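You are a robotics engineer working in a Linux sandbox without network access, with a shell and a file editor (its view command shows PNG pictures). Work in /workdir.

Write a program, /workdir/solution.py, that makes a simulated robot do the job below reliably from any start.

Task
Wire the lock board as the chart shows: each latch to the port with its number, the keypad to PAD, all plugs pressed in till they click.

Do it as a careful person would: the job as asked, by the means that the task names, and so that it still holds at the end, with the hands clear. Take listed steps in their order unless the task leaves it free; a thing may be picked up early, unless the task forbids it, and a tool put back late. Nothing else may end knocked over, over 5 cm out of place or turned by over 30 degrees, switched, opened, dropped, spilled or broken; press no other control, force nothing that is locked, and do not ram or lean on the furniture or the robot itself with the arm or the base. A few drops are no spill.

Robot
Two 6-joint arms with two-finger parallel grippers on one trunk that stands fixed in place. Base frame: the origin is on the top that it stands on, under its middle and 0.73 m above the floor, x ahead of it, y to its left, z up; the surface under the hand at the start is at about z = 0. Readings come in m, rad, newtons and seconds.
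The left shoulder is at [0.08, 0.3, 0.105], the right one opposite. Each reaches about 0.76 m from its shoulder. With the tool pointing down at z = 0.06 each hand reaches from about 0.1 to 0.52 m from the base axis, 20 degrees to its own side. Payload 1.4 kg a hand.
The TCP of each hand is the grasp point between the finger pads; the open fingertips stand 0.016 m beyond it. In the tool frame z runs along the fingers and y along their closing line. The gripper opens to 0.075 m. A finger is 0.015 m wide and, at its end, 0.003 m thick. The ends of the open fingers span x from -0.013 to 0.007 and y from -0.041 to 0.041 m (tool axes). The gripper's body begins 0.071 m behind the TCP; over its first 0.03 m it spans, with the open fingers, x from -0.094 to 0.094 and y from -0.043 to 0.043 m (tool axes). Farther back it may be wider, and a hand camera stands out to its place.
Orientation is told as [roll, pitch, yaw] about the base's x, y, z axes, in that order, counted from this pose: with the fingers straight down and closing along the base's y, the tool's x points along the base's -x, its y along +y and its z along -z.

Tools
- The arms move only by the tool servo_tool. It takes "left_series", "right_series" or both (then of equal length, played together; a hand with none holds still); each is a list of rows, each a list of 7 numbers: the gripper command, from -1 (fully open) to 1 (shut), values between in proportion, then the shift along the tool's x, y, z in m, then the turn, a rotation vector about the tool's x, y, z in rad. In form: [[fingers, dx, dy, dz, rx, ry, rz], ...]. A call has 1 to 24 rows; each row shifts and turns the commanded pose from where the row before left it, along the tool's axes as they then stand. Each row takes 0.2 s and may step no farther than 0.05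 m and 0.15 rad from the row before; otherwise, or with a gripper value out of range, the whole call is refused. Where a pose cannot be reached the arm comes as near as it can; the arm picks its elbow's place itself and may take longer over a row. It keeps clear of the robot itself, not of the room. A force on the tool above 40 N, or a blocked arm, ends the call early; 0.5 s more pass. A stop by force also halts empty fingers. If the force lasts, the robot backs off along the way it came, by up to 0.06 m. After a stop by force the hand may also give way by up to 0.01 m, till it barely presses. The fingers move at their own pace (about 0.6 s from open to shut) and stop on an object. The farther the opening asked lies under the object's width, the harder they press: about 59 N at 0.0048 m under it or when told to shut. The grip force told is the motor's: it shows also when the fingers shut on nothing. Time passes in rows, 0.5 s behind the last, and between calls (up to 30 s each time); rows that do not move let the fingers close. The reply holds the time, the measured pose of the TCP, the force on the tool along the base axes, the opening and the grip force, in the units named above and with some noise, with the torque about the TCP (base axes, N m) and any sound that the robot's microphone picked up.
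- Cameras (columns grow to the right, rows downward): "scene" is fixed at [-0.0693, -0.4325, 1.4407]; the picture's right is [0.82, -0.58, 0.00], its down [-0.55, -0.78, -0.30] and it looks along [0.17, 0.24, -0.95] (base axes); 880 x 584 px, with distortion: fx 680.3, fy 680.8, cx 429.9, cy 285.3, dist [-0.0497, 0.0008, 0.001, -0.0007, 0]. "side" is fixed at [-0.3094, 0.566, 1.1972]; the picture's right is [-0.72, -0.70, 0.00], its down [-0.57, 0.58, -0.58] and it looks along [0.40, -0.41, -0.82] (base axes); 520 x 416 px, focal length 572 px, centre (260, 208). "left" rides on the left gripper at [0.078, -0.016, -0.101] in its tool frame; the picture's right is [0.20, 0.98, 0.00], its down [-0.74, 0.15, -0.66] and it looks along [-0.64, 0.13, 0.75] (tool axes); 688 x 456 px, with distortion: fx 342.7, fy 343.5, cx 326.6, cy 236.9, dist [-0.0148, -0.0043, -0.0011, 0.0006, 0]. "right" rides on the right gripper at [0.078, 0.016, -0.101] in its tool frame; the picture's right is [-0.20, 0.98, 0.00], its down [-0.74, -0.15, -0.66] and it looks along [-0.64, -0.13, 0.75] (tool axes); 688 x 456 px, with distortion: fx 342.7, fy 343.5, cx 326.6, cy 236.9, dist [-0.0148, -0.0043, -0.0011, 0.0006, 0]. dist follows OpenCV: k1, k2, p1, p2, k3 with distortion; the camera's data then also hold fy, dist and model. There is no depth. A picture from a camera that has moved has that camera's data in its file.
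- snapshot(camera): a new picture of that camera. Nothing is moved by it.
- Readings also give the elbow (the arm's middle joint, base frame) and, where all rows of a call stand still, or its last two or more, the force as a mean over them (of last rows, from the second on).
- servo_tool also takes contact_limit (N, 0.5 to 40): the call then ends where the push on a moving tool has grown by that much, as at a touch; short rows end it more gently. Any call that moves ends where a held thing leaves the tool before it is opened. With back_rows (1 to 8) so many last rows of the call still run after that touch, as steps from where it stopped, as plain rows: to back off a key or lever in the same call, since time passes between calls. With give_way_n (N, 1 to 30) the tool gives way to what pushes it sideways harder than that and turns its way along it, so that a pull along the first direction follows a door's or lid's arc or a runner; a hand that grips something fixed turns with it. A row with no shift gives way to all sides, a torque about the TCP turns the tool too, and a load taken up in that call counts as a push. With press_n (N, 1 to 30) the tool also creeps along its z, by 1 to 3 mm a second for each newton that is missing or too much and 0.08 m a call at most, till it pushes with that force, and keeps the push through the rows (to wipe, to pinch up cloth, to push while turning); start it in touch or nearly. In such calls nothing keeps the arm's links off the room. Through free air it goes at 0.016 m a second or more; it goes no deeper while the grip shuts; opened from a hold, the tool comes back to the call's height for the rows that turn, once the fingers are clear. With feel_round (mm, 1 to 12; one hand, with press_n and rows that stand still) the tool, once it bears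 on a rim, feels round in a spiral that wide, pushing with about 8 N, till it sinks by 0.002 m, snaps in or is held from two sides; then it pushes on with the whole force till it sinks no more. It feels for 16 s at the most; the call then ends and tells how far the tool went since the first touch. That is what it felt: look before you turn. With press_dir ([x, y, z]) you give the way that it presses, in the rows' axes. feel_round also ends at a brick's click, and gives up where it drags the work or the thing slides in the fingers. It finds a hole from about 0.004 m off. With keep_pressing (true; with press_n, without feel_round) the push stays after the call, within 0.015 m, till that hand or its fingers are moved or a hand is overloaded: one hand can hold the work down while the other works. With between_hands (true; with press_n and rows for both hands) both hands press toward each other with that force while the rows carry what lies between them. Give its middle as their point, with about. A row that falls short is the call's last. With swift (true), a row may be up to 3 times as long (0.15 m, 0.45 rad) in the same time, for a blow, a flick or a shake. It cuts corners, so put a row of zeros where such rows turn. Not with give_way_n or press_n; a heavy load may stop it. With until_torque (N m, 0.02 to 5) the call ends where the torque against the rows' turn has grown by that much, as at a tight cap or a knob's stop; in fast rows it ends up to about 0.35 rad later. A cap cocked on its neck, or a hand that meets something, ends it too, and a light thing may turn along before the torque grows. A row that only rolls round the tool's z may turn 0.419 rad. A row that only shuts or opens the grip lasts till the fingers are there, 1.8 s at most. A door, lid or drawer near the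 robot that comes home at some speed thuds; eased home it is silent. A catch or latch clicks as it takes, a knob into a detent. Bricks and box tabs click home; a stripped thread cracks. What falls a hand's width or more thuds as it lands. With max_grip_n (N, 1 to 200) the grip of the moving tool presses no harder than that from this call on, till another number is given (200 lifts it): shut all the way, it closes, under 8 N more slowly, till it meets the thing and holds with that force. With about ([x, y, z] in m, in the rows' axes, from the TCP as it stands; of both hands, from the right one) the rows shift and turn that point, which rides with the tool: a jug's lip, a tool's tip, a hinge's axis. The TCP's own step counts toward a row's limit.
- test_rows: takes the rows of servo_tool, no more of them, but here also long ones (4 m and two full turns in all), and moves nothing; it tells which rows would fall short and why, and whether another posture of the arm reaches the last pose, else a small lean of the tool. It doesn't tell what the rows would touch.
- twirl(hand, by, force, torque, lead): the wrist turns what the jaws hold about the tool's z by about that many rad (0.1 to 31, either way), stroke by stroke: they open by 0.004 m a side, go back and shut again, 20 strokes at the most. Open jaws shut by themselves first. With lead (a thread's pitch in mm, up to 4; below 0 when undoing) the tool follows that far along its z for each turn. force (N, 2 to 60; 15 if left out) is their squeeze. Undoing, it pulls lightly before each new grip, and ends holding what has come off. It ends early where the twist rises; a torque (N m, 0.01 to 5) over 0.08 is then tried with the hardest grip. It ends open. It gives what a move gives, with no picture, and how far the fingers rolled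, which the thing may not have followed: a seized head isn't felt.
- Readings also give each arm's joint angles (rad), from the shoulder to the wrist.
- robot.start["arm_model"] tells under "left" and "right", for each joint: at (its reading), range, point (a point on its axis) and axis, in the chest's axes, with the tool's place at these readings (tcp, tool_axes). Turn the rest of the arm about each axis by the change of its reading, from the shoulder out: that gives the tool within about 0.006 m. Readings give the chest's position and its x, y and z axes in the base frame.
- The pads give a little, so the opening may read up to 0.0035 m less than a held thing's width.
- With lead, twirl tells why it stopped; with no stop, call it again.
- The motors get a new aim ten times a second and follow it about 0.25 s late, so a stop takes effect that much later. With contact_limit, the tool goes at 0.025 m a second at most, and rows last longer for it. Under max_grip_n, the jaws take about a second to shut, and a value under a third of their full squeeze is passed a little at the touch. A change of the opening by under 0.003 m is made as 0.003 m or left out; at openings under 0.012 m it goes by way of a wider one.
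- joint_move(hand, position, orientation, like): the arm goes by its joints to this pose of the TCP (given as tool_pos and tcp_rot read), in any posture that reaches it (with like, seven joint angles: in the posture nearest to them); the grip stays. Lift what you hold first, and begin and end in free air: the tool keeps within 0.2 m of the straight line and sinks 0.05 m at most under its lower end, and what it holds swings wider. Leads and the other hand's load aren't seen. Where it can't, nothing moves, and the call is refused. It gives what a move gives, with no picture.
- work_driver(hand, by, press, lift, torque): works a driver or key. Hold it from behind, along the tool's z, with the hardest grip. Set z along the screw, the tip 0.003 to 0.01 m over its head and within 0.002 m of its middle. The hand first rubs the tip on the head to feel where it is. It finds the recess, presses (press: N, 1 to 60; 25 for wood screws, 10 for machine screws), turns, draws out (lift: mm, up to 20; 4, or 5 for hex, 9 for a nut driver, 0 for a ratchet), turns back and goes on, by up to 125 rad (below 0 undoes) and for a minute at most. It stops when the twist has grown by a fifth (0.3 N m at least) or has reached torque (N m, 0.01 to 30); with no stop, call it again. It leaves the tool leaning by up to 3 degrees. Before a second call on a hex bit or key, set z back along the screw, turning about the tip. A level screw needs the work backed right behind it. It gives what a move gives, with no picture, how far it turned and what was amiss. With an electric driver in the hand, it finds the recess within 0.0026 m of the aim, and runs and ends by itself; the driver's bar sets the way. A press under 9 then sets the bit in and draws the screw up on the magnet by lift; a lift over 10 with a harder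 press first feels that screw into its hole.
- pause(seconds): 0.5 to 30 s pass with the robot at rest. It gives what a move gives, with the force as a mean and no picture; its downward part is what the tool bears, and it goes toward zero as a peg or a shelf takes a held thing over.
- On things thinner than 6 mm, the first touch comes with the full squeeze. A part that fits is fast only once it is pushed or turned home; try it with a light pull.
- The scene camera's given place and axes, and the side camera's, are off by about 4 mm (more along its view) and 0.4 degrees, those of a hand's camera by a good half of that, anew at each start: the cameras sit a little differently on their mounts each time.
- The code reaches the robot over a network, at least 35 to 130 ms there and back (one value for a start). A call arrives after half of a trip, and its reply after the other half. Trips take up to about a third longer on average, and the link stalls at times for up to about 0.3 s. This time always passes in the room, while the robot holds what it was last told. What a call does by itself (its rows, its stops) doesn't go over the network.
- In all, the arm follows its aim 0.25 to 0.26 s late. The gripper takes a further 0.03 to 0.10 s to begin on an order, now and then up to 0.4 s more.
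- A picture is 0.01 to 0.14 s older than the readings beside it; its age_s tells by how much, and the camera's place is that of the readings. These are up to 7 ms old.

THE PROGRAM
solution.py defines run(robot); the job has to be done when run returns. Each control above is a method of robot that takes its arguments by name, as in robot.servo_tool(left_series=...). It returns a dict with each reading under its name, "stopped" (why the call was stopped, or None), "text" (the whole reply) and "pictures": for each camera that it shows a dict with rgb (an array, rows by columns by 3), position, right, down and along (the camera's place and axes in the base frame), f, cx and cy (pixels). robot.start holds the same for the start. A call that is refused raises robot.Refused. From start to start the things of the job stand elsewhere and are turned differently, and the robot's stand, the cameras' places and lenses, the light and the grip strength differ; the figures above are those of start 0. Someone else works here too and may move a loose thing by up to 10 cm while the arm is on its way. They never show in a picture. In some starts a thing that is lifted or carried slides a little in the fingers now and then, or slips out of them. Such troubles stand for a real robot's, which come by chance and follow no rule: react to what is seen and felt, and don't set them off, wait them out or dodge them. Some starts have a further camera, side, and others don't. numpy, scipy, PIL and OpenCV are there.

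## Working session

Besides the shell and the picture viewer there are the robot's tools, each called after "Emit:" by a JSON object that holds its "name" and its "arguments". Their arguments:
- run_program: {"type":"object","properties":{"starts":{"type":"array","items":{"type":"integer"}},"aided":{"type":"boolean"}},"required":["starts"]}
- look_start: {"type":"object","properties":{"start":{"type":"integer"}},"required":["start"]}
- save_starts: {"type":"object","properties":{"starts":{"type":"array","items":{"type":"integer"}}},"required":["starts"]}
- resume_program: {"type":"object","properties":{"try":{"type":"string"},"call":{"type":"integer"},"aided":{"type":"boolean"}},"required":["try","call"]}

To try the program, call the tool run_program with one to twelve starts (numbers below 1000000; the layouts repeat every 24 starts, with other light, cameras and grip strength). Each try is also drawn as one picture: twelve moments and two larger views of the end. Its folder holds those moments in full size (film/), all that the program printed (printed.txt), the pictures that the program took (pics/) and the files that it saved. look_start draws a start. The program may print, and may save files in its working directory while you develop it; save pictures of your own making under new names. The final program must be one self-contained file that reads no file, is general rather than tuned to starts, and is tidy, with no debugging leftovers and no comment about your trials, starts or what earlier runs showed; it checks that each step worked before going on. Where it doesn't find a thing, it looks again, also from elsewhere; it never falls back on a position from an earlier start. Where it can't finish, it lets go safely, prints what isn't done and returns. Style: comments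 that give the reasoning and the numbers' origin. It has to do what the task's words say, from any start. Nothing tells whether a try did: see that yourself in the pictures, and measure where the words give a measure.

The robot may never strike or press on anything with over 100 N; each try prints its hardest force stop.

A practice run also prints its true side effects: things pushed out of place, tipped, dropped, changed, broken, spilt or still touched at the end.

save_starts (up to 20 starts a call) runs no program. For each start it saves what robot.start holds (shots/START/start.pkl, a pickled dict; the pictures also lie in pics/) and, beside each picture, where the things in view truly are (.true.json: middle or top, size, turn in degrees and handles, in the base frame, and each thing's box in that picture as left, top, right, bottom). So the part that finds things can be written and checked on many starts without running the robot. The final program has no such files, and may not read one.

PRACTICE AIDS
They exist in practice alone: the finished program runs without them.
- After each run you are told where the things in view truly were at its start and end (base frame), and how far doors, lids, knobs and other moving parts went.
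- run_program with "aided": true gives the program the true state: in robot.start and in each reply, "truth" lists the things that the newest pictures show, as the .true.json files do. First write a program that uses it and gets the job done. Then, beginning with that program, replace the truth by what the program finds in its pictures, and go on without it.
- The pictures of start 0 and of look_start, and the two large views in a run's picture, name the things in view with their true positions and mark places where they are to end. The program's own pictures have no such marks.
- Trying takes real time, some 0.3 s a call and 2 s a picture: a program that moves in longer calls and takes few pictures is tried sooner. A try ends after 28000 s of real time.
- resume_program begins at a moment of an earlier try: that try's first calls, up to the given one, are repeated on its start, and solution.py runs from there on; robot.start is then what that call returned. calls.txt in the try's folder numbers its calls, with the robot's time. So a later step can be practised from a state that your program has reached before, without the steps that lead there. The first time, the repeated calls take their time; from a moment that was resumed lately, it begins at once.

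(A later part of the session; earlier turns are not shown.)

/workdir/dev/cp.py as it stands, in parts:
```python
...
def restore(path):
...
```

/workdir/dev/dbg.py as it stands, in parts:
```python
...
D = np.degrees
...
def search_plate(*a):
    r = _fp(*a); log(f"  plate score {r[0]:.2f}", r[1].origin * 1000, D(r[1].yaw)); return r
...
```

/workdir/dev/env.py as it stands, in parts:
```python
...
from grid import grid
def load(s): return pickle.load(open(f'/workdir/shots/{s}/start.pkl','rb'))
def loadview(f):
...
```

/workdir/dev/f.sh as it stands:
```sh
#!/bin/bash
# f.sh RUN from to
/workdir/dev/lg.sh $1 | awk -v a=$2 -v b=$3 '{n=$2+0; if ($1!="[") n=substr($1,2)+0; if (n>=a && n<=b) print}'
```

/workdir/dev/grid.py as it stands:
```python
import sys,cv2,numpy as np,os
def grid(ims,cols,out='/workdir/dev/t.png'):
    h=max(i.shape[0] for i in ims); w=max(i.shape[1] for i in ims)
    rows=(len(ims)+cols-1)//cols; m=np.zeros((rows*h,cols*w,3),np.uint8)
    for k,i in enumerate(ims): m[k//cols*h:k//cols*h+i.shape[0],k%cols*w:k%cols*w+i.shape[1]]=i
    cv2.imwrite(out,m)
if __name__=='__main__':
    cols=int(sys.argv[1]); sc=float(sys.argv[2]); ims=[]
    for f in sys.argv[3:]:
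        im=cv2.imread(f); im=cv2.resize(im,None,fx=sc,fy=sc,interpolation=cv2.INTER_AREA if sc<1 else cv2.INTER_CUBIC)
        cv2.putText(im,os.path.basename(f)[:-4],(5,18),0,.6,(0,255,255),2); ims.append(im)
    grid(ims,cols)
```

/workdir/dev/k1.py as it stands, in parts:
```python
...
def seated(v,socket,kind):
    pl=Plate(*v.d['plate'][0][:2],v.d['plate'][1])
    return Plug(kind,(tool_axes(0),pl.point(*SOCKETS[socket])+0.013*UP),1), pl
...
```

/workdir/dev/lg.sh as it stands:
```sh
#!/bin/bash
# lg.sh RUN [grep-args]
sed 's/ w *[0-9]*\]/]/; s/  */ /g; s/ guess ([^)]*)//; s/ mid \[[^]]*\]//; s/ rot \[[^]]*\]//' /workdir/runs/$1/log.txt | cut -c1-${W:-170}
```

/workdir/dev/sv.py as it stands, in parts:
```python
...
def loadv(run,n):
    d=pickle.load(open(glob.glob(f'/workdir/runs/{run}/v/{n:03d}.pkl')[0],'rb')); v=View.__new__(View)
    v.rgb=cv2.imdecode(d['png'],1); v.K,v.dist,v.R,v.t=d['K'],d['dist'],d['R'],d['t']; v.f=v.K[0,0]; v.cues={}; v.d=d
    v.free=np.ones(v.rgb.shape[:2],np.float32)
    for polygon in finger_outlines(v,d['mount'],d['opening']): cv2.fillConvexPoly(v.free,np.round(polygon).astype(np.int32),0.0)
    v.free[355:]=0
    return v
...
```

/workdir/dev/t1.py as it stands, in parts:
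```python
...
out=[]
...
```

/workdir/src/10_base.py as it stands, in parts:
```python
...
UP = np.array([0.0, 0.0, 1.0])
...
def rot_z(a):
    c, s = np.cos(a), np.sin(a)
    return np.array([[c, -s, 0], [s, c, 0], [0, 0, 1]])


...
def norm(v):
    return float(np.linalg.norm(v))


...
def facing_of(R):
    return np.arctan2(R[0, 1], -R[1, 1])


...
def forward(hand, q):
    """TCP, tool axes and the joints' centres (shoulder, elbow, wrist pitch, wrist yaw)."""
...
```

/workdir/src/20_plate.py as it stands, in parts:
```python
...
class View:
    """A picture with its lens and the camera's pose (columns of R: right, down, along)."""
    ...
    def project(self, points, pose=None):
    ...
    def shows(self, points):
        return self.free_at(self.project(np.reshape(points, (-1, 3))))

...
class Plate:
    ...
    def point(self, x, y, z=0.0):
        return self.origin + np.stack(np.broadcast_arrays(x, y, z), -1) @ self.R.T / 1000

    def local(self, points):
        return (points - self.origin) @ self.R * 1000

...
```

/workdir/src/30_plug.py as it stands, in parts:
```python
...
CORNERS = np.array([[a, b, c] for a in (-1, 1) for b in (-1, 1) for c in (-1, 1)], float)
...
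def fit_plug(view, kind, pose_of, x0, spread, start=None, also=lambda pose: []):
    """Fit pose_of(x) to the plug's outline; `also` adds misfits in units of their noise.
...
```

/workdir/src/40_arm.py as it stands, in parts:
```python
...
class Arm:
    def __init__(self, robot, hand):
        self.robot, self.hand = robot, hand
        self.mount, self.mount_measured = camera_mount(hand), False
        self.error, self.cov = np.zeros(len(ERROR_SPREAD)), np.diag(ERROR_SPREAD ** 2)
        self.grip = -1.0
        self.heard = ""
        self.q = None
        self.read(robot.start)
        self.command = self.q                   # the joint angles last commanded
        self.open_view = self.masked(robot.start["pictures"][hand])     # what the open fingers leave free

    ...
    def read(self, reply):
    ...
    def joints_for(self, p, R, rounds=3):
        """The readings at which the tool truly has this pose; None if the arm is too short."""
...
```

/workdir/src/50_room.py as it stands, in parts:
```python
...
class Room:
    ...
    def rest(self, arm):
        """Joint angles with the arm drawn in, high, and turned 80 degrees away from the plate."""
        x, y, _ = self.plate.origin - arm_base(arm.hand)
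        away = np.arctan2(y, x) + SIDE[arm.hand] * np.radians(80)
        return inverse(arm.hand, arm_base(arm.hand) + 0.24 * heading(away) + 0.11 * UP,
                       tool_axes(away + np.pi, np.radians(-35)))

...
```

```bash
cd /workdir/dev; cat sv.py cp.py; cat > raised.py <<'EOF'
import sys,glob,re
from cp import *
from sv import loadv
run, sock = sys.argv[1], sys.argv[2]
cps=sorted(glob.glob(f'/workdir/runs/{run}/cp*.pkl'))
job=restore(run+'/'+cps[-1].split('/')[-1])
plug=job.room.seated[sock]
EOF
W=150 ./lg.sh 039_start68 | grep "CONNECT\|RECOVER\|snap\|pop\|LAY\|bear \[ -0. -0" | head -60
```

```text
# show saved views: sv.py RUN n n n [crop]
from env import *
def loadv(run,n):
    d=pickle.load(open(glob.glob(f'/workdir/runs/{run}/v/{n:03d}.pkl')[0],'rb')); v=View.__new__(View)
    v.rgb=cv2.imdecode(d['png'],1); v.K,v.dist,v.R,v.t=d['K'],d['dist'],d['R'],d['t']; v.f=v.K[0,0]; v.cues={}; v.d=d
    v.free=np.ones(v.rgb.shape[:2],np.float32)
    for polygon in finger_outlines(v,d['mount'],d['opening']): cv2.fillConvexPoly(v.free,np.round(polygon).astype(np.int32),0.0)
    v.free[355:]=0
    return v
def crop(v,k=2.5):
    im=cv2.resize(logshow(v.rgb)[120:310,250:420],None,fx=k,fy=k,interpolation=cv2.INTER_CUBIC); return im
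if __name__=='__main__':
    run=sys.argv[1]; c='crop' in sys.argv; ims=[]
    for n in [int(a) for a in sys.argv[2:] if a!='crop']:
        v=loadv(run,n); im=crop(v) if c else v.rgb[:370,:,::-1].copy()
        cv2.putText(im,str(n),(5,20),0,.7,(0,255,255),2); ims.append(im)
    grid(ims,4 if c else 2)
from sv import *
def restore(path):
    data, calls, n = pickle.load(open('/workdir/runs/'+path, "rb")); made = {}
    def live(o):
        if isinstance(o, tuple) and len(o) == 4 and isinstance(o[0], str) and o[0] == "OBJ":
            if o[2] not in made:
                cls = globals()[o[1]]; made[o[2]] = cls.__new__(cls); made[o[2]].__dict__.update({'ground': 0.0} if cls is Plug else {}, **live(o[3]))
            return made[o[2]]
        if isinstance(o, dict): return {k: live(v) for k, v in o.items()}
        if isinstance(o, list): return [live(v) for v in o]
        return o
    return live(data)
def at_view(job, run, n):
    v=loadv(run,n); a=job.arms[v.d['hand']]; a.q=v.d['q']; a.command=v.d['command']; a.error=v.d['error']; a.opening=v.d['opening']; return a,v
[ 3 5.0] === CONNECT blue keypad PAD
[ 22 36.2] RECOVER <run_path>.Setback: the plug sits badly in the fingers
[ 28 45.6] === CONNECT blue keypad PAD
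[ 68 103.2] !! servo_tool heard snap stopped None
[ 68 103.2] bear [ -0. -0. -18.] aim [-165. -97. 9.] got [-166.4 -97.8 3.6] F [-1.2 -0.9 17.6]
[ 72 107.8] === CONNECT blue PAD keypad
[ 97 145.4] !! servo_tool heard snap stopped None
[ 97 145.4] bear [ -0. -0. -18.] aim [-82. 0. 9.] got [-83.3 -0.9 3.4] F [-3.9 -2.5 16. ]
[ 101 149.8] === CONNECT red latch 2 port 2
[ 135 207.3] !! servo_tool heard snap stopped stopped in row 6 (right hand): the force on the tool passed its limit at 40 N (the readings are from aft
[ 140 212.7] === CONNECT red port 2 latch 2
[ 185 278.3] !! servo_tool heard snap stopped None
[ 185 278.3] bear [ -0. -0. -18.] aim [ 0. 28. 9.] got [-3.3 26.7 5.4] F [-4.8 -3.3 18.9]
[ 189 282.9] === CONNECT red latch 4 port 4
[ 248 358.0] RECOVER <run_path>.Setback: the plug can't be pushed in as it is held
[ 255 372.6] === CONNECT red latch 4 port 4
[ 286 414.3] RECOVER <run_path>.Setback: the right arm was stopped: stopped in row 4 (right hand): the held thing left the tool; the commanded pose is
[ 289 417.7] === CONNECT red latch 4 port 4
[ 361 536.2] !! servo_tool heard snap stopped None
[ 361 536.2] bear [ -0. -0. -18.] aim [ -18. -150. 9.] got [ -20.1 -149.3 6.4] F [-1.3 2.1 19.8]
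[ 365 540.6] === CONNECT red port 4 latch 4
[ 412 610.1] !! servo_tool heard snap stopped None
[ 412 610.1] bear [ -0. -0. -18.] aim [ 42. -28. 9.] got [ 40.2 -28. 5.1] F [-1.2 -0.1 19.6]
[ 416 614.5] === CONNECT red latch 6 port 6
[ 449 664.8] !! servo_tool heard snap stopped None
[ 449 664.8] bear [ -0. -0. -18.] aim [ -98. -150. 9.] got [-102.7 -148.1 4.6] F [-1.8 -0.2 20.3]
[ 453 669.4] === CONNECT red port 6 latch 6
[ 525 763.7] RECOVER <run_path>.Setback: the plug can't be pushed in as it is held
[ 532 776.6] === CONNECT red port 6 latch 6
[ 551 808.5] RECOVER <run_path>.Setback: something holds the right hand back
[ 557 816.3] === CONNECT red port 6 latch 6
[ 567 843.4] RECOVER <run_path>.Setback: the plug is no longer where it was
[ 570 847.0] === CONNECT red port 6 latch 6
[ 570 847.0] LAYOUT latch 6 port 6
[ 570 847.0] LAYING [ -60. -290. 2.]
[ 583 879.7] !! servo_tool heard pop stopped None
[ 595 901.9] !! servo_tool heard snap stopped None
[ 595 901.9] bear [ -0. -0. -18.] aim [ -98. -150. 9.] got [-100. -147.8 7.4] F [ 1.7 0.1 20.4]
[ 599 906.6] === CONNECT red port 6 latch 6
[ 639 971.3] !! servo_tool heard snap stopped None
[ 639 971.3] bear [ -0. -0. -18.] aim [-42. -28. 9.] got [-44.3 -28. 6.2] F [-2.6 -1. 20. ]
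[ 643 975.7] === CONNECT red latch 1 port 1
[ 689 1042.2] !! servo_tool heard snap stopped None
[ 689 1042.2] bear [ -0. -0. -18.] aim [ 62. 150. 9.] got [ 61.3 152.5 6.6] F [-1.6 -2. 20.1]
[ 693 1047.4] === CONNECT red port 1 latch 1
[ 737 1110.5] !! servo_tool heard snap stopped None
[ 737 1110.5] bear [ -0. -0. -18.] aim [42. 28. 9.] got [40. 29.2 5.8] F [-3.4 -0.7 22.4]
[ 741 1115.5] === CONNECT red latch 3 port 3
[ 770 1166.5] !! servo_tool heard snap stopped None
[ 770 1166.5] bear [ -0. -0. -18.] aim [-18. 150. 9.] got [-19.3 150.3 7.1] F [-2.2 -2.5 21.3]
[ 774 1171.2] === CONNECT red port 3 latch 3
[ 819 1233.5] !! servo_tool heard snap stopped None
[ 819 1233.5] bear [ -0. -0. -18.] aim [-42. 28. 9.] got [-43.7 28.7 7.1] F [-1.5 -0.4 20.3]
[ 823 1238.2] === CONNECT red latch 5 port 5
[ 853 1287.0] !! servo_tool heard snap stopped None
[ 853 1287.0] bear [ -0. -0. -18.] aim [-98. 150. 9.] got [-98.8 150.6 7.8] F [-1.8 -1.8 19.7]
[ 857 1291.5] === CONNECT red port 5 latch 5
[ 898 1349.6] !! servo_tool heard snap stopped None
[ 898 1349.6] bear [ -0. -0. -18.] aim [ 0. -28. 9.] got [ -1.5 -26.7 5.7] F [-4.3 3. 19.9]
```

```bash
cd /workdir/dev; cat > raised.py <<'EOF'
import sys,glob,re
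from cp import *
run=sys.argv[1]
cps=sorted(glob.glob(f'/workdir/runs/{run}/cp*.pkl'))
job=restore(run+'/'+cps[-1].split('/')[-1])
log=open(f'/workdir/runs/{run}/log.txt').read()
call={int(m[2]):int(m[1]) for m in re.finditer(r'\[ *(\d+) [^\]]*\] +v(\d+) .*marks (\d+)',log) if int(m[3])>=5}
for sock in sys.argv[2:]:
    plug=job.room.seated[sock]; out=[]
    for n in call:
        v=loadv(run,n)
        if norm(v.t-plug.place)<0.3 and v.shows(plug.place+0.015*CORNERS).all() and (plug.place-v.t)[2]/norm(plug.place-v.t)>-0.85:
            x,q=fit_plug(v,plug.kind,lambda x:(plug.axes@rot_z(x[0]),plug.place+x[1]*UP),np.zeros(2),[0.3,0.012])
            if q>0.6: out.append(f"{call[n]}:{x[1]*1000:.1f}")
    print(sock,' '.join(out))
EOF
python3 raised.py 039_start68 "latch 2" "latch 4"; python3 raised.py 039_start60 "latch 4" "latch 2";  python3 raised.py 039_start49 "latch 2"; python3 raised.py 039_start51 "latch 4" "port 1"; grep -h "passed its limit" ../runs/039_start*/log.txt | cut -c1-110; W=170 ./f.sh 039_start68 132 141
```

```text
latch 2 164:-0.1 169:-0.1 173:-0.1 178:-0.4 180:-0.5 182:-0.6 184:-0.5 191:-0.1 200:-0.3 273:-0.1 279:-0.0 283:-0.1 368:-0.2 370:-0.2 407:-0.7 409:-0.5 411:-0.6 418:-0.3 420:-0.2 426:-0.1 444:-0.6 446:-0.6 542:1.1 544:1.0 550:1.1 590:2.5
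latch 4 370:-0.6 379:-0.0 394:-0.2 400:-0.0 404:-0.3 444:-0.6 446:-0.3 461:-0.7 631:1.2
latch 4 520:0.8 525:1.0 532:1.0 540:0.8
latch 2 273:-0.7 316:-0.7 320:-0.7 356:-0.4 362:-0.5 367:-0.4 504:-0.6 509:-0.5 512:-0.4 517:-0.5 520:-0.4 525:-0.5 528:-0.4 532:-0.4 535:-0.4 540:-0.5 543:-0.4 547:-0.5 550:-0.4 554:-0.5 557:-0.4
latch 2 403:1.1 608:1.1 634:1.3 688:1.3 690:1.4 692:1.4 922:1.4 1299:0.7
latch 4 634:-0.9 667:-0.6 669:-0.5 671:-0.4 698:-0.3 702:-0.3 716:-0.5
port 1 
[  21   41.7 w  71]    !! servo_tool heard None stopped stopped in row 6 (right hand): the force on the tool p
[  22   42.4 w  74]   RECOVER <run_path>.Setback: the right arm was stopped: stopped in row 6 (right hand): th
[ 740 1057.8 w2082]    !! servo_tool heard None stopped stopped in row 2 (left hand): the force on the tool pa
[ 741 1058.5 w2084]   RECOVER <run_path>.Setback: the left arm was stopped: stopped in row 2 (left hand): the 
[  26   52.1 w  59]    !! servo_tool heard None stopped stopped in row 3 (right hand): the force on the tool p
[  27   52.9 w  61]   RECOVER <run_path>.Setback: the right arm was stopped: stopped in row 3 (right hand): th
[ 227  352.4 w 661]    !! servo_tool heard None stopped stopped in row 3 (left hand): the force on the tool pa
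[ 228  353.2 w 662]   RECOVER <run_path>.Setback: the left arm was stopped: stopped in row 3 (left hand): the 
[ 942 1514.0 w2790]    !! servo_tool heard snap stopped stopped in row 6 (left hand): the force on the tool pa
[ 730  976.7 w2027]    !! servo_tool heard snap stopped stopped in row 6 (left hand): the force on the tool pa
[ 410  721.8 w1387]    !! servo_tool heard snap stopped stopped in row 6 (right hand): the force on the tool p
[ 352  551.0 w1111]    !! servo_tool heard snap stopped stopped in row 6 (right hand): the force on the tool p
[ 135  207.3 w 431]    !! servo_tool heard snap stopped stopped in row 6 (right hand): the force on the tool p
[ 132 202.3] v38 right [ 47.2 -146.3 49. ] f135 t-32 r0 marks 3 d[ 0.7 -0.3 0.8] TIP [ 56.2 -155.1 18.2]
[ 132 202.3] held (x-5.8 y0.1 z14.1 a30) q0.87 span 15.0 tip [ 56.7 -155.4 18.2] 
[ 132 202.3] GAUGED (x-5.8 y0.1 z14.3 a30) tip [ 56.8 -155.6 18. ]
[ 133 205.4] land [ 62.2 -150.4 15.1] F [-1.6 -0.4 7.9]
[ 134 205.4] v39 right [ 53.3 -141.1 46.6] f135 t-30 r-0 marks 3 d[-0.3 0.7 0.1] TIP [ 61.9 -149.7 15.1]
[ 135 207.3] !! servo_tool heard snap stopped stopped in row 6 (right hand): the force on the tool passed its limit at 40 N (the readings are from after the stop); the co
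[ 140 212.7] === CONNECT red port 2 latch 2
```

```bash
cd /workdir; W=170 dev/f.sh 039_start52 0 26 | head -40; W=170 dev/f.sh 039_start51 3 31 | head -50; ls runs/039_start52/film | head -20
```

```text
[ 0 0.0] plate score 0.41 [409.7 255.4 18. ] 0.0
[ 3 6.2] plate score 0.41 [410.3 255.7 18. ] 0.0
[ 3 6.2] plate [410.3 255.7 18. ] 0.0 chart (np.float64(-255.0), np.float64(195.0)) spots 367 mounts [array([ 80.3, -15.2, -107. ]), array([ 78.1, 17.4, -105.2])]
[ 3 6.2] === CONNECT blue keypad PAD
[ 5 10.7] plate score 0.12 [391.3 222.5 18. ] 8.0
[ 5 10.7] v1 right [-117.2 -170. 177.3] f-123 t-33 r3 marks 27 d[-6.5 12. 5. ] 
[ 7 16.4] v2 right [-164.1 -461.8 131.3] f90 t15 r-0 marks 0 d[0. 0. 0.] 
[ 7 16.4] plugs (0.1s) b[-247.4 -438.8 6.8] hd-171 tl90 y0.0 q0.92; b[-237.2 -486.4 6.3] hd-172 tl90 y0.0 q0.92
[ 9 17.7] v3 right [-175.8 -491. 132. ] f90 t15 r-0 marks 0 d[0. 0. 0.] 
[ 9 17.7] plugs (0.1s) b[-247.9 -438.5 7.4] hd-170 tl90 y0.0 q0.92; b[-238.2 -486.1 6.3] hd-172 tl90 y0.0 q0.90
[ 10 22.4] !! servo_tool heard None stopped stopped in row 18 (right hand): the arm was blocked (forearm on something outside); the commanded pose is now the measured one
[ 11 23.3] RECOVER <run_path>.Setback: the right arm was stopped: stopped in row 18 (right hand): the arm was blocked (forearm on something outside); the commanded pose i
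[ 14 26.9] === CONNECT blue keypad PAD
[ 15 28.3] RECOVER <run_path>.Setback: something holds the right hand back
[ 16 29.4] !! servo_tool heard None stopped stopped in row 1 (right hand): the arm was blocked (forearm on something outside); the commanded pose is now the measured one
[ 17 30.3] === CONNECT blue keypad PAD
[ 18 31.5] !! servo_tool heard None stopped stopped in row 3 (right hand): the arm was blocked (forearm on something outside); the commanded pose is now the measured one
[ 19 32.4] RECOVER <run_path>.Setback: the right arm was stopped: stopped in row 3 (right hand): the arm was blocked (forearm on something outside); the commanded pose is
[ 22 35.9] === CONNECT blue keypad PAD
[ 23 37.4] RECOVER <run_path>.Setback: something holds the right hand back
[ 24 38.6] === CONNECT blue PAD keypad
[ 24 38.6] best of 2: 15.0 b[-247.9 -438.5 7.4] hd-170 tl90 y0.0 q0.92 left [-240.5 -434.4 18.3] f-170 t25 r-14
[ 3 5.9] plate score 0.16 [394.3 274.4 18. ] 2.0
[ 3 5.9] plate [397.6 269.4 18. ] 0.0 chart (np.float64(-145.0), np.float64(305.0)) spots 881 mounts [array([ 76.9, -16.6, -101.3]), array([ 82.8, 15.9, -101.4])]
[ 3 5.9] === CONNECT blue keypad PAD
[ 5 10.5] plate score 0.13 [410.3 268.7 18. ] 2.0
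[ 5 10.5] v1 right [ -91.7 -136.3 139. ] f-119 t-28 r-0 marks 24 d[ -7.3 8.9 -12.3] 
[ 7 14.2] v2 right [-267.9 -474.5 133.5] f-120 t0 r0 marks 0 d[0. 0. 0.] 
[ 7 14.2] plugs (0.1s) b[-256.8 -424.7 9. ] hd166 tl90 y0.0 q0.87; b[-268.5 -470.1 8.5] hd165 tl90 y0.0 q0.78
[ 9 16.4] v3 right [-155.7 -451.9 134.1] f-120 t0 r-0 marks 0 d[0. 0. 0.] 
[ 9 16.4] plugs (0.1s) b[-256.7 -425.3 7.6] hd166 tl90 y0.0 q0.83
[ 12 23.5] plate score 0.31 [408.8 260.8 18. ] 0.0
[ 12 23.5] v4 left [-48.8 102.5 132.9] f-59 t30 r3 marks 24 d[-7.1 11.4 -3.8] 
[ 12 23.5] RECOVER <run_path>.Setback: the left arm does not reach
[ 15 27.6] === CONNECT blue keypad PAD
[ 18 35.4] v5 left [-304.1 -395.4 168.2] f60 t-30 r0 marks 0 d[0. 0. 0.] 
[ 18 35.4] plugs (0.1s) b[-269.5 -475.7 13.6] hd164 tl90 y0.0 q0.92
[ 22 46.6] v6 right [-327.1 -823.9 172.6] f-150 t30 r1 marks 0 d[0. 0. 0.] 
[ 22 46.6] plugs (0.0s) 
[ 23 48.8] !! servo_tool heard None stopped stopped in row 7 (right hand): the arm was blocked (forearm on something outside); the commanded pose is now the measured one
[ 24 49.6] RECOVER <run_path>.Setback: the right arm was stopped: stopped in row 7 (right hand): the arm was blocked (forearm on something outside); the commanded pose is
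[ 25 51.0] === CONNECT blue keypad PAD
[ 26 52.1] !! servo_tool heard None stopped stopped in row 3 (right hand): the force on the tool passed its limit at 40 N (the readings are from after the stop); the comm
[ 27 52.9] RECOVER <run_path>.Setback: the right arm was stopped: stopped in row 3 (right hand): the force on the tool passed its limit at 40 N (the readings are from aft
[ 28 54.3] === CONNECT blue keypad PAD
[ 29 55.4] !! servo_tool heard None stopped stopped in row 2 (right hand): the arm was blocked (forearm on something outside); the commanded pose is now the measured one
[ 30 56.2] RECOVER <run_path>.Setback: the right arm was stopped: stopped in row 2 (right hand): the arm was blocked (forearm on something outside); the commanded pose is
[ 31 57.7] === CONNECT blue PAD keypad
[ 31 57.7] best of 2: 14.5 b[-256.7 -425.3 7.6] hd166 tl90 y0.0 q0.83 left [-254.4 -425.7 16.3] f166 t-5 r-1
00_0s.png
01_45s.png
02_93s.png
03_155s.png
04_234s.png
05_356s.png
06_498s.png
07_694s.png
08_865s.png
09_1079s.png
10_1260s.png
11_1546s.png
```

```bash
cd /workdir; python3 -c "
import cv2,numpy as np
a=[cv2.imread(p) for p in ('runs/039_start52/film/00_0s.png','runs/039_start51/film/01_53s.png') ]
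import glob
print(sorted(glob.glob('runs/039_start51/film/*'))[:3])
b=cv2.imread(sorted(glob.glob('runs/039_start51/film/*'))[1])
print(a[0].shape,b.shape)
cv2.imwrite('dev/t.png',np.hstack([a[0],b]))
" 2>&1 | tail -2; ls runs/039_start52/pics | head
```

```text
['runs/039_start51/film/00_0s.png', 'runs/039_start51/film/01_47s.png', 'runs/039_start51/film/02_106s.png']
(400, 640, 3) (400, 640, 3)
000_left.json
000_left.png
000_right.json
000_right.png
000_scene.json
000_scene.png
000_side.json
000_side.png
004_scene.json
004_scene.png
```

View /workdir/dev/t.png

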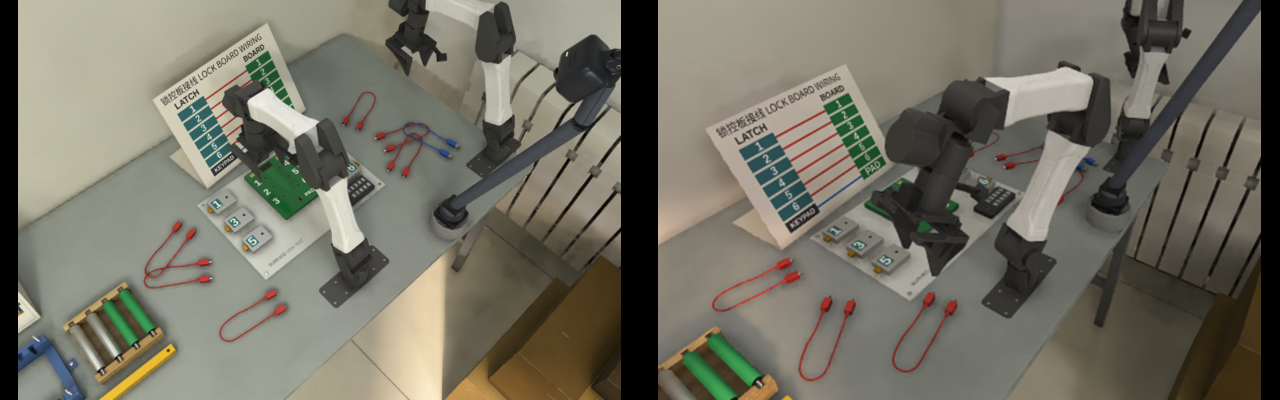

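```bash
cd /workdir/dev; cat env.py | head -30; cat > q.py <<'EOF'
from cp import *
import json
ims=[]
for s,name in ((4,'scene'),(4,'side'),(3,'scene'),(11,'scene')):
    st=pickle.load(open(f'/workdir/shots/{s}/start.pkl','rb'))
    if name not in st['pictures']: continue
    v=View(st['pictures'][name]); _,pl=search_plate(View(st['pictures']['scene']))
    print(s,pl.origin)
    im=v.rgb[:,:,::-1].copy()
    for x in range(-500,501,100):
        for y in range(-1100,600,100):
            u=v.project(pl.point(x,y,-18)[None])[0]
            cv2.circle(im,tuple(int(a) for a in u),2,(0,0,255) if y%500 else (255,0,0),-1)
            if x in(0,300,-400): cv2.putText(im,f"{x//100},{y//100}",tuple(int(a)+3 for a in u),0,.35,(0,255,255),1)
    ims.append(cv2.resize(im,(880,584)))
grid(ims[:2],2)
EOF
python3 q.py
```

```text
import glob,json,pickle,time,sys
for _f in sorted(glob.glob('/workdir/src/[0-8]*.py')): exec(compile(open(_f).read(),_f,'exec'))
np.set_printoptions(precision=4,suppress=True,linewidth=200)
from grid import grid
def load(s): return pickle.load(open(f'/workdir/shots/{s}/start.pkl','rb'))
def loadview(f):
    c=json.load(open(f[:-4]+'.json')); c['rgb']=cv2.imread(f)[:,:,::-1].copy(); return View(c)
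def drawplug(view,kind,pose,im,k=1,o=(0,0)):
    s=SHAPE[kind]
    for P,col in((s.body,(0,255,0)),(s.sleeve,(255,255,0)),(s.nose,(0,255,255))):
        cv2.polylines(im,[(((outline_of(view,P,pose)-o+.5)*k-.5)*8).astype(np.int32)],True,col,1,cv2.LINE_AA,3)
def loadkept(f):
    d=pickle.load(open(f,'rb')); v=View.__new__(View)
    v.rgb,v.K,v.dist,v.R,v.t=d['rgb'],d['K'],d['dist'],d['R'],d['t']; v.free=d['free'].astype(np.float32); v.f=v.K[0,0]; v.cues={}; v.extra=d['extra']
    return v
def logshow(rgb):
    g=np.log(rgb[...,::-1].astype(np.float32)+4)-np.log(4); return np.clip(g/np.log(55)*255,0,255).astype(np.uint8)
D=np.degrees; Rd=np.radians
def scatter(x,y,title='',lim=None,size=(420,300),cols=None):
    im=np.full((size[1],size[0],3),255,np.uint8)
    x0,x1,y0,y1=lim or (min(x),max(x),min(y),max(y))
    P=lambda a,b:(int((a-x0)/(x1-x0)*size[0]),int((y1-b)/(y1-y0)*size[1]))
    st=lambda r:10**np.floor(np.log10(r/2.01))/2*(1 if r/10**np.floor(np.log10(r/2.01))<8 else 2)
    for a in np.arange(np.ceil(x0/st(x1-x0)),x1/st(x1-x0))*st(x1-x0): cv2.line(im,P(a,y0),P(a,y1),(150,)*3 if abs(a)<1e-9 else (225,)*3); cv2.putText(im,f'{a:g}',(P(a,0)[0]+1,size[1]-3),0,.35,(0,0,0))
    for b in np.arange(np.ceil(y0/st(y1-y0)),y1/st(y1-y0))*st(y1-y0): cv2.line(im,P(x0,b),P(x1,b),(150,)*3 if abs(b)<1e-9 else (225,)*3); cv2.putText(im,f'{b:g}',(2,P(0,b)[1]-2),0,.35,(0,0,0))
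    for i,(a,b) in enumerate(zip(x,y)): cv2.circle(im,P(a,b),2,cols[i] if cols else (200,0,0),-1)
    cv2.putText(im,title,(40,15),0,.5,(0,0,200)); cv2.rectangle(im,(0,0),(size[0]-1,size[1]-1),(0,0,0)); return im
4 [0.4104 0.255  0.018 ]
4 [0.4104 0.255  0.018 ]
3 [0.4023 0.2631 0.018 ]
11 [ 0.4046 -0.1035  0.018 ]
```

View /workdir/dev/t.png

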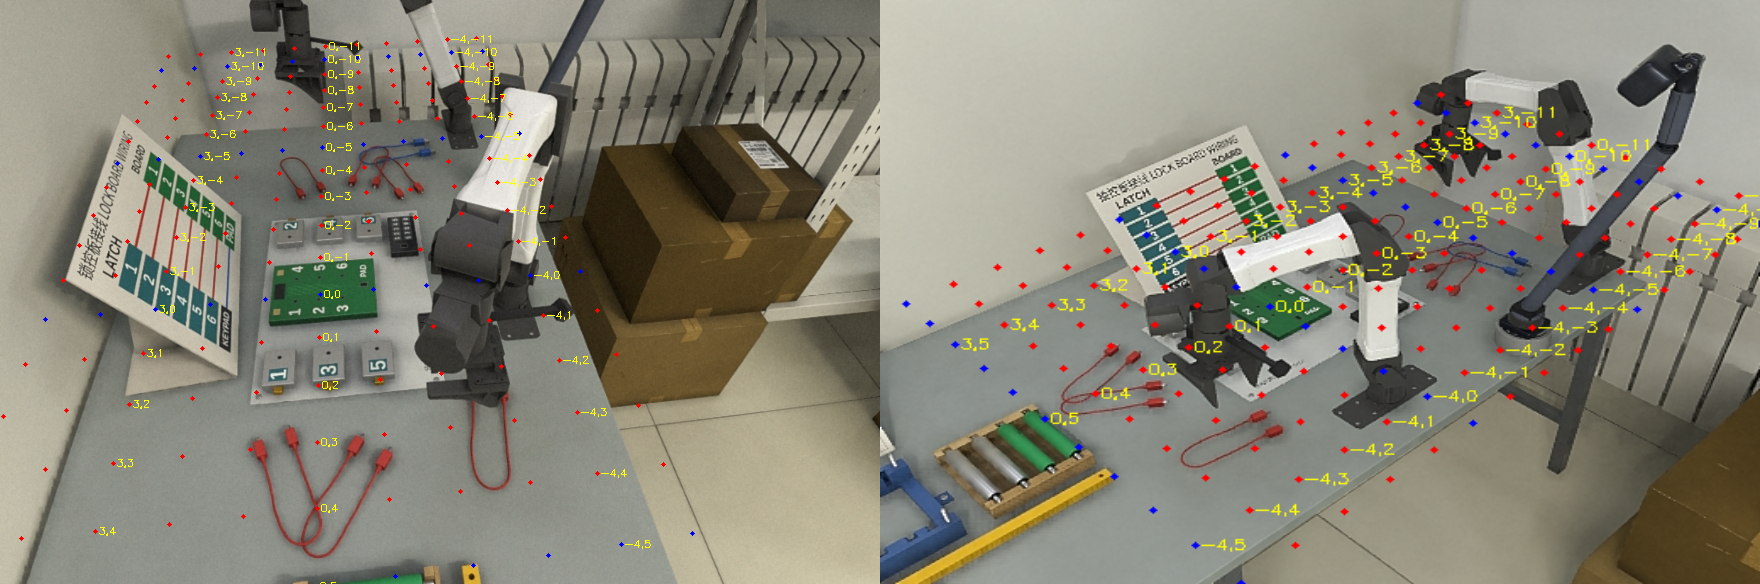

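```bash
cd /workdir/dev; cat > q.py <<'EOF'
from cp import *
np.set_printoptions(precision=2)
for p in ('039_start51/cp0025','039_start51/cp0028','039_start51/cp0031','039_start51/cp0111','039_start52/cp0014','039_start52/cp0017','039_start52/cp0022','039_start52/cp0104','039_start51/cp0415'):
    job=restore(p+'.pkl'); a=job.arms['right']; pl=job.room.plate
    f=job.room.failed[-1]; q=a.joints_for(*f)
    if q is None: print(p,'none'); continue
    print(p,'q',q,'tcp',pl.local(f[0]).round(),'joints',[ (pl.local(x)+[0,0,18]).round() for x in forward('right',q)[2][1:]], 'f',D(facing_of(f[1])).round())
print(job.room.rest(a), job.arms['left'].q, job.room.rest(job.arms['left']))
EOF
python3 q.py; W=170 ./f.sh 039_start51 400 421 | head -30
```

```text
039_start51/cp0025 q [-1.14  0.48  0.    1.16  1.55  2.22 -1.67] tcp [-297. -963.  178.] joints [array([-279., -698.,  340.]), array([-174., -923.,  382.]), array([-176., -920.,  308.])] f -150.0
039_start51/cp0028 q [-1.14  0.48  0.    1.16  1.55  2.22 -1.66] tcp [-298. -963.  179.] joints [array([-279., -698.,  339.]), array([-175., -924.,  383.]), array([-176., -921.,  309.])] f -151.0
039_start51/cp0031 q [-1.14  0.48  0.    1.16  1.55  2.22 -1.65] tcp [-297. -963.  180.] joints [array([-278., -697.,  340.]), array([-174., -923.,  383.]), array([-175., -920.,  309.])] f -151.0
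039_start51/cp0111 q [-1.41  0.28  0.    1.29  1.34  1.67  0.62] tcp [-273. -905.  150.] joints [array([-323., -660.,  359.]), array([-285., -902.,  420.]), array([-282., -918.,  348.])] f 64.0
039_start52/cp0014 q [-1.41  0.21  0.    1.44  1.17  1.57 -0.03] tcp [-302. -925.  145.] joints [array([-338., -630.,  363.]), array([-297., -875.,  403.]), array([-294., -898.,  333.])] f 96.0
039_start52/cp0017 q [-1.5   0.2   0.    1.38  1.17  1.58 -0.05] tcp [-338. -940.  167.] joints [array([-345., -628.,  364.]), array([-329., -873.,  421.]), array([-327., -901.,  352.])] f 92.0
039_start52/cp0022 q [-1.5   0.21  0.    1.37  1.24  1.58 -0.05] tcp [-339. -927.  165.] joints [array([-345., -629.,  363.]), array([-328., -874.,  422.]), array([-327., -898.,  352.])] f 92.0
039_start52/cp0104 q [-1.09  0.48  0.    1.01  1.58  1.83  0.66] tcp [-202. -903.  154.] joints [array([-285., -683.,  339.]), array([-174., -895.,  417.]), array([-172., -899.,  343.])] f 73.0
039_start51/cp0415 q [1.4  0.63 0.   0.89 1.34 2.2  1.37] tcp [-198. -104.  133.] joints [array([-307., -396.,  318.]), array([-266., -158.,  390.]), array([-262., -138.,  319.])] f 179.0
[-0.36 -0.45  0.    1.88  1.1   1.57  0.  ] [-1.31 -0.47  0.    1.9   1.09  1.57  0.  ] [-1.31 -0.45  0.    1.88  1.1   1.57 -0.  ]
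[ 400 583.5] INSERT keypad (x-8.9 y-0.0 z17.5 a37 n) facing 180
[ 403 589.8] v91 right [-165.6 -96.9 79.4] f180 t-37 r-0 marks 25 d[ 1.7 -0.8 -3.6] 
[ 403 589.8] held (x-8.8 y-0.0 z17.4 a36 n) q0.82 span 13.9 tip [-147.9 -97.1 45.7] 
[ 404 593.2] land [-153.2 -97.6 18.6] F [-1. -0.6 3.6]
[ 405 593.2] v92 right [-171.7 -96.7 52.4] f-180 t-36 r0 marks 21 d[-1.1 0.9 -0. ] TIP [-154.3 -96.6 18.6]
[ 405 593.2] held (x-8.9 y-0.0 z17.3 a36 n) q0.86 span 13.9 tip [-154.3 -96.6 18.7] 
[ 405 593.2] GAUGED (x-9.0 y-0.1 z18.3 a36 n) tip [-153.6 -96.7 18. ]
[ 406 596.6] land [-164.6 -96.4 14.2] F [-0.8 7.4 5.3]
[ 407 596.6] v93 right [-182.5 -96.7 48.2] f-180 t-36 r-0 marks 21 d[ 0.2 -0.4 -0.4] TIP [-164.4 -96.8 13.7]
[ 408 598.9] !! servo_tool heard snap stopped None
[ 408 598.9] bear [ -0. -0. -18.] aim [-165. -97. 9.] got [-168. -97.4 2.3] F [-1.7 2.1 15.5]
[ 412 603.8] === CONNECT blue PAD keypad
[ 413 605.5] !! short nd out of reach, approached as far as the arm can: row 1 (row 1: the arm would meet the other arm; short by 0.036 m and 0.087 rad)
[ 414 606.3] RECOVER <run_path>.Setback: the right arm was stopped: out of reach
[ 415 607.9] === CONNECT blue PAD keypad
[ 416 609.4] !! short and out of reach, approached as far as the arm can: row 1 (row 1: the arm would meet the other arm; short by 0.028 m and 0.07 rad)
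[ 417 610.4] RECOVER <run_path>.Setback: the right arm was stopped: out of reach
[ 418 611.9] === CONNECT blue PAD keypad
[ 419 613.4] !! short and out of reach, approached as far as the arm can: row 1 (row 1: the arm would meet the other arm; short by 0.031 m and 0.07 rad)
[ 420 614.2] RECOVER <run_path>.Setback: the right arm was stopped: out of reach
[ 421 615.6] === CONNECT blue PAD keypad
[ 421 615.6] best of 0: inf
[ 421 615.6] LAYOUT keypad PAD
[ 421 615.6] best of 1: 2.7 b[-165. -97. 31.] hd0 tl0 y0.0 q1.00 left [-168.7 -97. 39.9] f180 t-15 r0
[ 421 615.6] hang [-260. -250. 2.] True
[ 421 615.6] best of 1: 10.6 b[-260. -250. 9.] hd-122 tl90 y0.0 q1.00 left [-256.8 -246.2 16.5] f-135 t15 r-4
[ 421 615.6] hang [-260. -190. 2.] True
[ 421 615.6] best of 1: 8.7 b[-260. -190. 9.] hd-136 tl90 y0.0 q1.00 left [-256.5 -186.5 16.5] f-136 t15 r0
[ 421 615.6] hang [-260. -30. 2.] False
[ 421 615.6] hang [-260. 30. 2.] False
```

```bash
cd /workdir/dev; python3 conn.py 039 > conn039.txt; grep -c . conn039.txt; grep "FAIL\|##\|POP" conn039.txt | cut -c1-170
```

```text
266
## 039_start49
   3 keypad   S 10.1 t15 r-1 z8.5 a75 o32 off(0,-1,1) h(8.1,6.7,79)   FAIL ded pose is now measured one
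 139 latch 2  S 10.0 t-5 r1 z8.5 a95 o32 off(2,1,0) h(2.3,8.4,95)   FAIL t be pushed in as it is held
 410 port 4   E(-77,-290,8)hd-43 tl89 12.5 t-23 r-1 z10.5 a-65 o32 off(4,1,4) h(1.1,2.6,-62)   FAIL t be pushed in as it is held
 574 port 4   E(-78,-230,11)hd-4 tl79 12.2 t-6 r3 z10.5 a85 o32 off(3,4,8)    FAIL ded pose is now measured one
 652 port 4   E(-6,-230,10)hd-124 tl82 11.8 t-12 r-14 z10.5 a85 o23 off(-4,1,9) h(4.0,10.9,91)  POP 
 707 latch 4  E(28,-88,11)hd-38 tl77 12.5 t-19 r4 z10.5 a-55 o23     FAIL ug can't be taken as it lies
 718 latch 4  E(27,-89,9)hd-37 tl89 17.1 LAYOUT off(0,1,2)  lay(-140,-50,2)  FAIL ded pose is now measured one
 747 latch 4  S 7.3 t4 r-2 z13.5 a85 o32 off(0,0,0)    FAIL ers hold no plug by its body
 760 latch 4  S 8.9 t35 r-7 z10.5 a65 o32 off(4,2,6)    FAIL ers hold no plug by its body
 772 latch 4  S 10.9      FAIL ug is no longer where it was
1041 latch 3  S 2.9 t10 r2 z10.5 a95 o32 off(-2,0,0) h(6.4,8.2,92)   FAIL ded pose is now measured one
1112 port 3   E(-121,286,13)hd-174 tl114 14.6 LAYOUT off(0,0,0)  lay(-40,270,2)  FAIL ers hold no plug by its body
## 039_start50
 270 port 4   E(-197,-216,12)hd169 tl75 8.4 t2 r1 z8.5 a75 o32 off(-1,2,-1)    FAIL ers hold no plug by its body
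## 039_start51
   3 keypad   -       FAIL left arm does not reach
  15 keypad   -       FAIL ded pose is now measured one
  25 keypad   -       FAIL ded pose is now measured one
  28 keypad   -       FAIL ded pose is now measured one
  31 PAD      S 14.5 t-5 r-2 z8.5 a95 o32 off(-6,-1,2) h(-0.9,10.7,94) lay(-180,90,2)  FAIL t be pushed in as it is held
  99 PAD      S inf      FAIL ded pose is now measured one
 111 PAD      S 16.8 t-5 r-2 z8.5 a95 o32 off(-8,1,0) h(-4.3,7.9,95) lay(-180,90,2)  FAIL plug does not click into PAD
 238 PAD      S 17.2 t-1 r-14 z10.5 a95 o32 off(-4,0,2) h(-0.8,8.3,91) lay(-180,90,2)  FAIL plug does not click into PAD
 412 PAD      -       FAIL rm was stopped: out of reach
 415 PAD      -       FAIL rm was stopped: out of reach
 418 PAD      -       FAIL rm was stopped: out of reach
 714 port 6   E(28,-227,14)hd-51 tl59 8.0 t-39 r-6 z10.5 a-25 o32     FAIL ug is no longer where it was
 726 port 6   E(15,-230,14)hd-35 tl59 11.4 t-22 r-2 z10.5 a-65 o32 off(-1,-1,1) h(-2.0,9.2,-61)  POP 
1079 port 5   E(58,284,8)hd17 tl90 12.5 t-25 r1 z13.5 a-65 o32 off(-4,-3,0) h(0.1,11.0,-65)   FAIL g does not click into port 5
## 039_start52
   3 keypad   -       FAIL ded pose is now measured one
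  14 keypad   -       FAIL ething holds right hand back
  17 keypad   -       FAIL ded pose is now measured one
  22 keypad   -       FAIL ething holds right hand back
  24 PAD      S 15.0 t24 r-17 z10.5 a65 o32 off(1,0,6) h(3.5,11.7,69) lay(-200,-30,2)  FAIL plug does not click into PAD
  96 PAD      S inf      FAIL ded pose is now measured one
 104 PAD      S 17.0 t-5 r-14 z8.5 a95 o32 off(1,-8,12) h(1.0,12.2,94) lay(-200,-30,2)  FAIL plug does not click into PAD
 378 port 4   E(43,-225,12)hd-101 tl69 8.8 t15 r-4 z10.5 a55 o32 off(1,2,2) h(9.9,18.5,18)   FAIL left arm does not reach
 788 port 5   E(72,279,8)hd14 tl90 12.6 t-25 r1 z10.5 a-65 o32 off(-2,-2,2) h(-1.3,10.6,-64)   FAIL g does not click into port 5
## 039_start54
  71 PAD      E(-120,59,15)hd115 tl125 15.2      FAIL ug can't be taken as it lies
  80 PAD      E(-119,61,12)hd102 tl85 10.7 t-1 r3 z10.5 a85 o23 off(-1,1,-2) h(2.9,5.7,82)   FAIL plug does not click into PAD
 158 PAD      S inf LAYOUT off(0,-1,1)  lay(-160,50,2)  FAIL ers hold no plug by its body
 170 PAD      E(-149,55,11)hd44 tl90 8.4 t35 r6 z10.5 a55 o32 off(2,-1,4) h(3.6,10.7,65)   FAIL t be pushed in as it is held
 203 PAD      E(-149,90,9)hd49 tl89 11.7 t36 r-10 z10.5 a55 o32 off(2,0,4)    FAIL ers hold no plug by its body
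 218 PAD      E(-128,103,10)hd56 tl90 10.0 t36 r3 z10.5 a55 o32     FAIL ded pose is now measured one
 231 PAD      S inf LAYOUT off(-3,1,0)  lay(-200,10,2)  FAIL ers hold no plug by its body
 801 latch 5  S 9.6 t-6 r2 z8.5 a95 o32 off(0,1,1) h(3.8,8.4,95)  POP FAIL mething holds left hand back
 844 latch 3  E(-165,138,10)hd-100 tl87 8.8 t13 r3 z10.5 a75 o32 off(0,-1,0)    FAIL ers hold no plug by its body
 859 latch 3  E(-158,140,11)hd-116 tl90 10.8 t14 r1 z10.5 a75 o32 off(-1,0,1)    FAIL ers hold no plug by its body
1023 port 5   E(-149,314,8)hd162 tl90 10.3 t15 r2 z10.5 a75 o32 off(0,1,1) h(2.5,9.1,74)   FAIL mething holds left hand back
1058 port 5   E(-117,272,9)hd-169 tl89 10.3 t5 r-1 z8.5 a85 o32 off(-1,0,0) h(1.6,7.8,84)   FAIL mething holds left hand back
## 039_start55
  85 PAD      E(-67,18,25)hd85 tl90 7.4 t4 r3 z13.5 a85 o23 off(0,1,0) h(4.8,10.4,85)   FAIL ded pose is now measured one
 123 PAD      E(-19,97,10)hd-34 tl90 9.2 t14 r-5 z8.5 a75 o32 off(1,0,-1)    FAIL ded pose is now measured one
## 039_start56
  43 PAD      E(-42,-224,15)hd-77 tl71 12.1 t33 r-10 z12.7 a35 o32 off(0,1,0)    FAIL ers hold no plug by its body
## 039_start59
 309 port 6   E(-135,-234,10)hd-143 tl79 8.3 t5 r-2 z8.5 a75 o32 off(0,0,2) h(-7.0,5.5,72)   FAIL t be pushed in as it is held
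## 039_start60
  89 PAD      E(-133,110,10)hd77 tl91 7.6 t36 r0 z13.5 a55 o32 off(0,0,-1) h(1.3,12.0,51)   FAIL plug does not click into PAD
## 039_start64
 287 port 6   E(-121,-237,10)hd-137 tl88 10.6 t-4 r-16 z10.5 a85 o32 off(1,-4,1) h(-5.9,8.3,84)   FAIL t be pushed in as it is held
 638 port 3   E(-52,230,11)hd150 tl97 11.1 t-2 r-6 z8.5 a75 o32 off(2,0,0) h(-2.9,5.6,76)   FAIL t be pushed in as it is held
 827 port 5   E(-118,232,11)hd135 tl76 9.3 t-2 r0 z8.5 a75 o32 off(3,-1,0)    FAIL ers hold no plug by its body
## 039_start66
  51 PAD      E(-187,-304,9)hd-84 tl83 8.6 t15 r-1 z10.5 a75 o32 off(0,4,14) h(2.7,19.2,50)   FAIL plug does not click into PAD
## 039_start68
   3 keypad   S 11.4 t15 r-0 z10.5 a75 o32 off(-1,2,0) h(2.3,10.1,77)   FAIL plug sits badly in fingers
 189 latch 4  S 6.4 t-2 r2 z10.5 a75 o32 off(1,0,8) h(6.6,18.3,66)   FAIL t be pushed in as it is held
 255 latch 4  S 6.1 t3 r-4 z8.5 a85 o32 off(-1,-2,-1) h(8.4,10.5,86)   FAIL ded pose is now measured one
 453 port 6   E(8,-101,12)hd-93 tl76 8.9 t4 r0 z10.5 a65 o32 off(7,2,6) h(6.8,15.4,76)   FAIL t be pushed in as it is held
 532 port 6   E(-2,-105,9)hd-133 tl90 9.2 t5 r-1 z10.5 a85 o32 off(0,0,3) h(3.8,13.2,83)   FAIL ething holds right hand back
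 557 port 6   E(8,43,27)hd70 tl90 11.4      FAIL ug is no longer where it was
```

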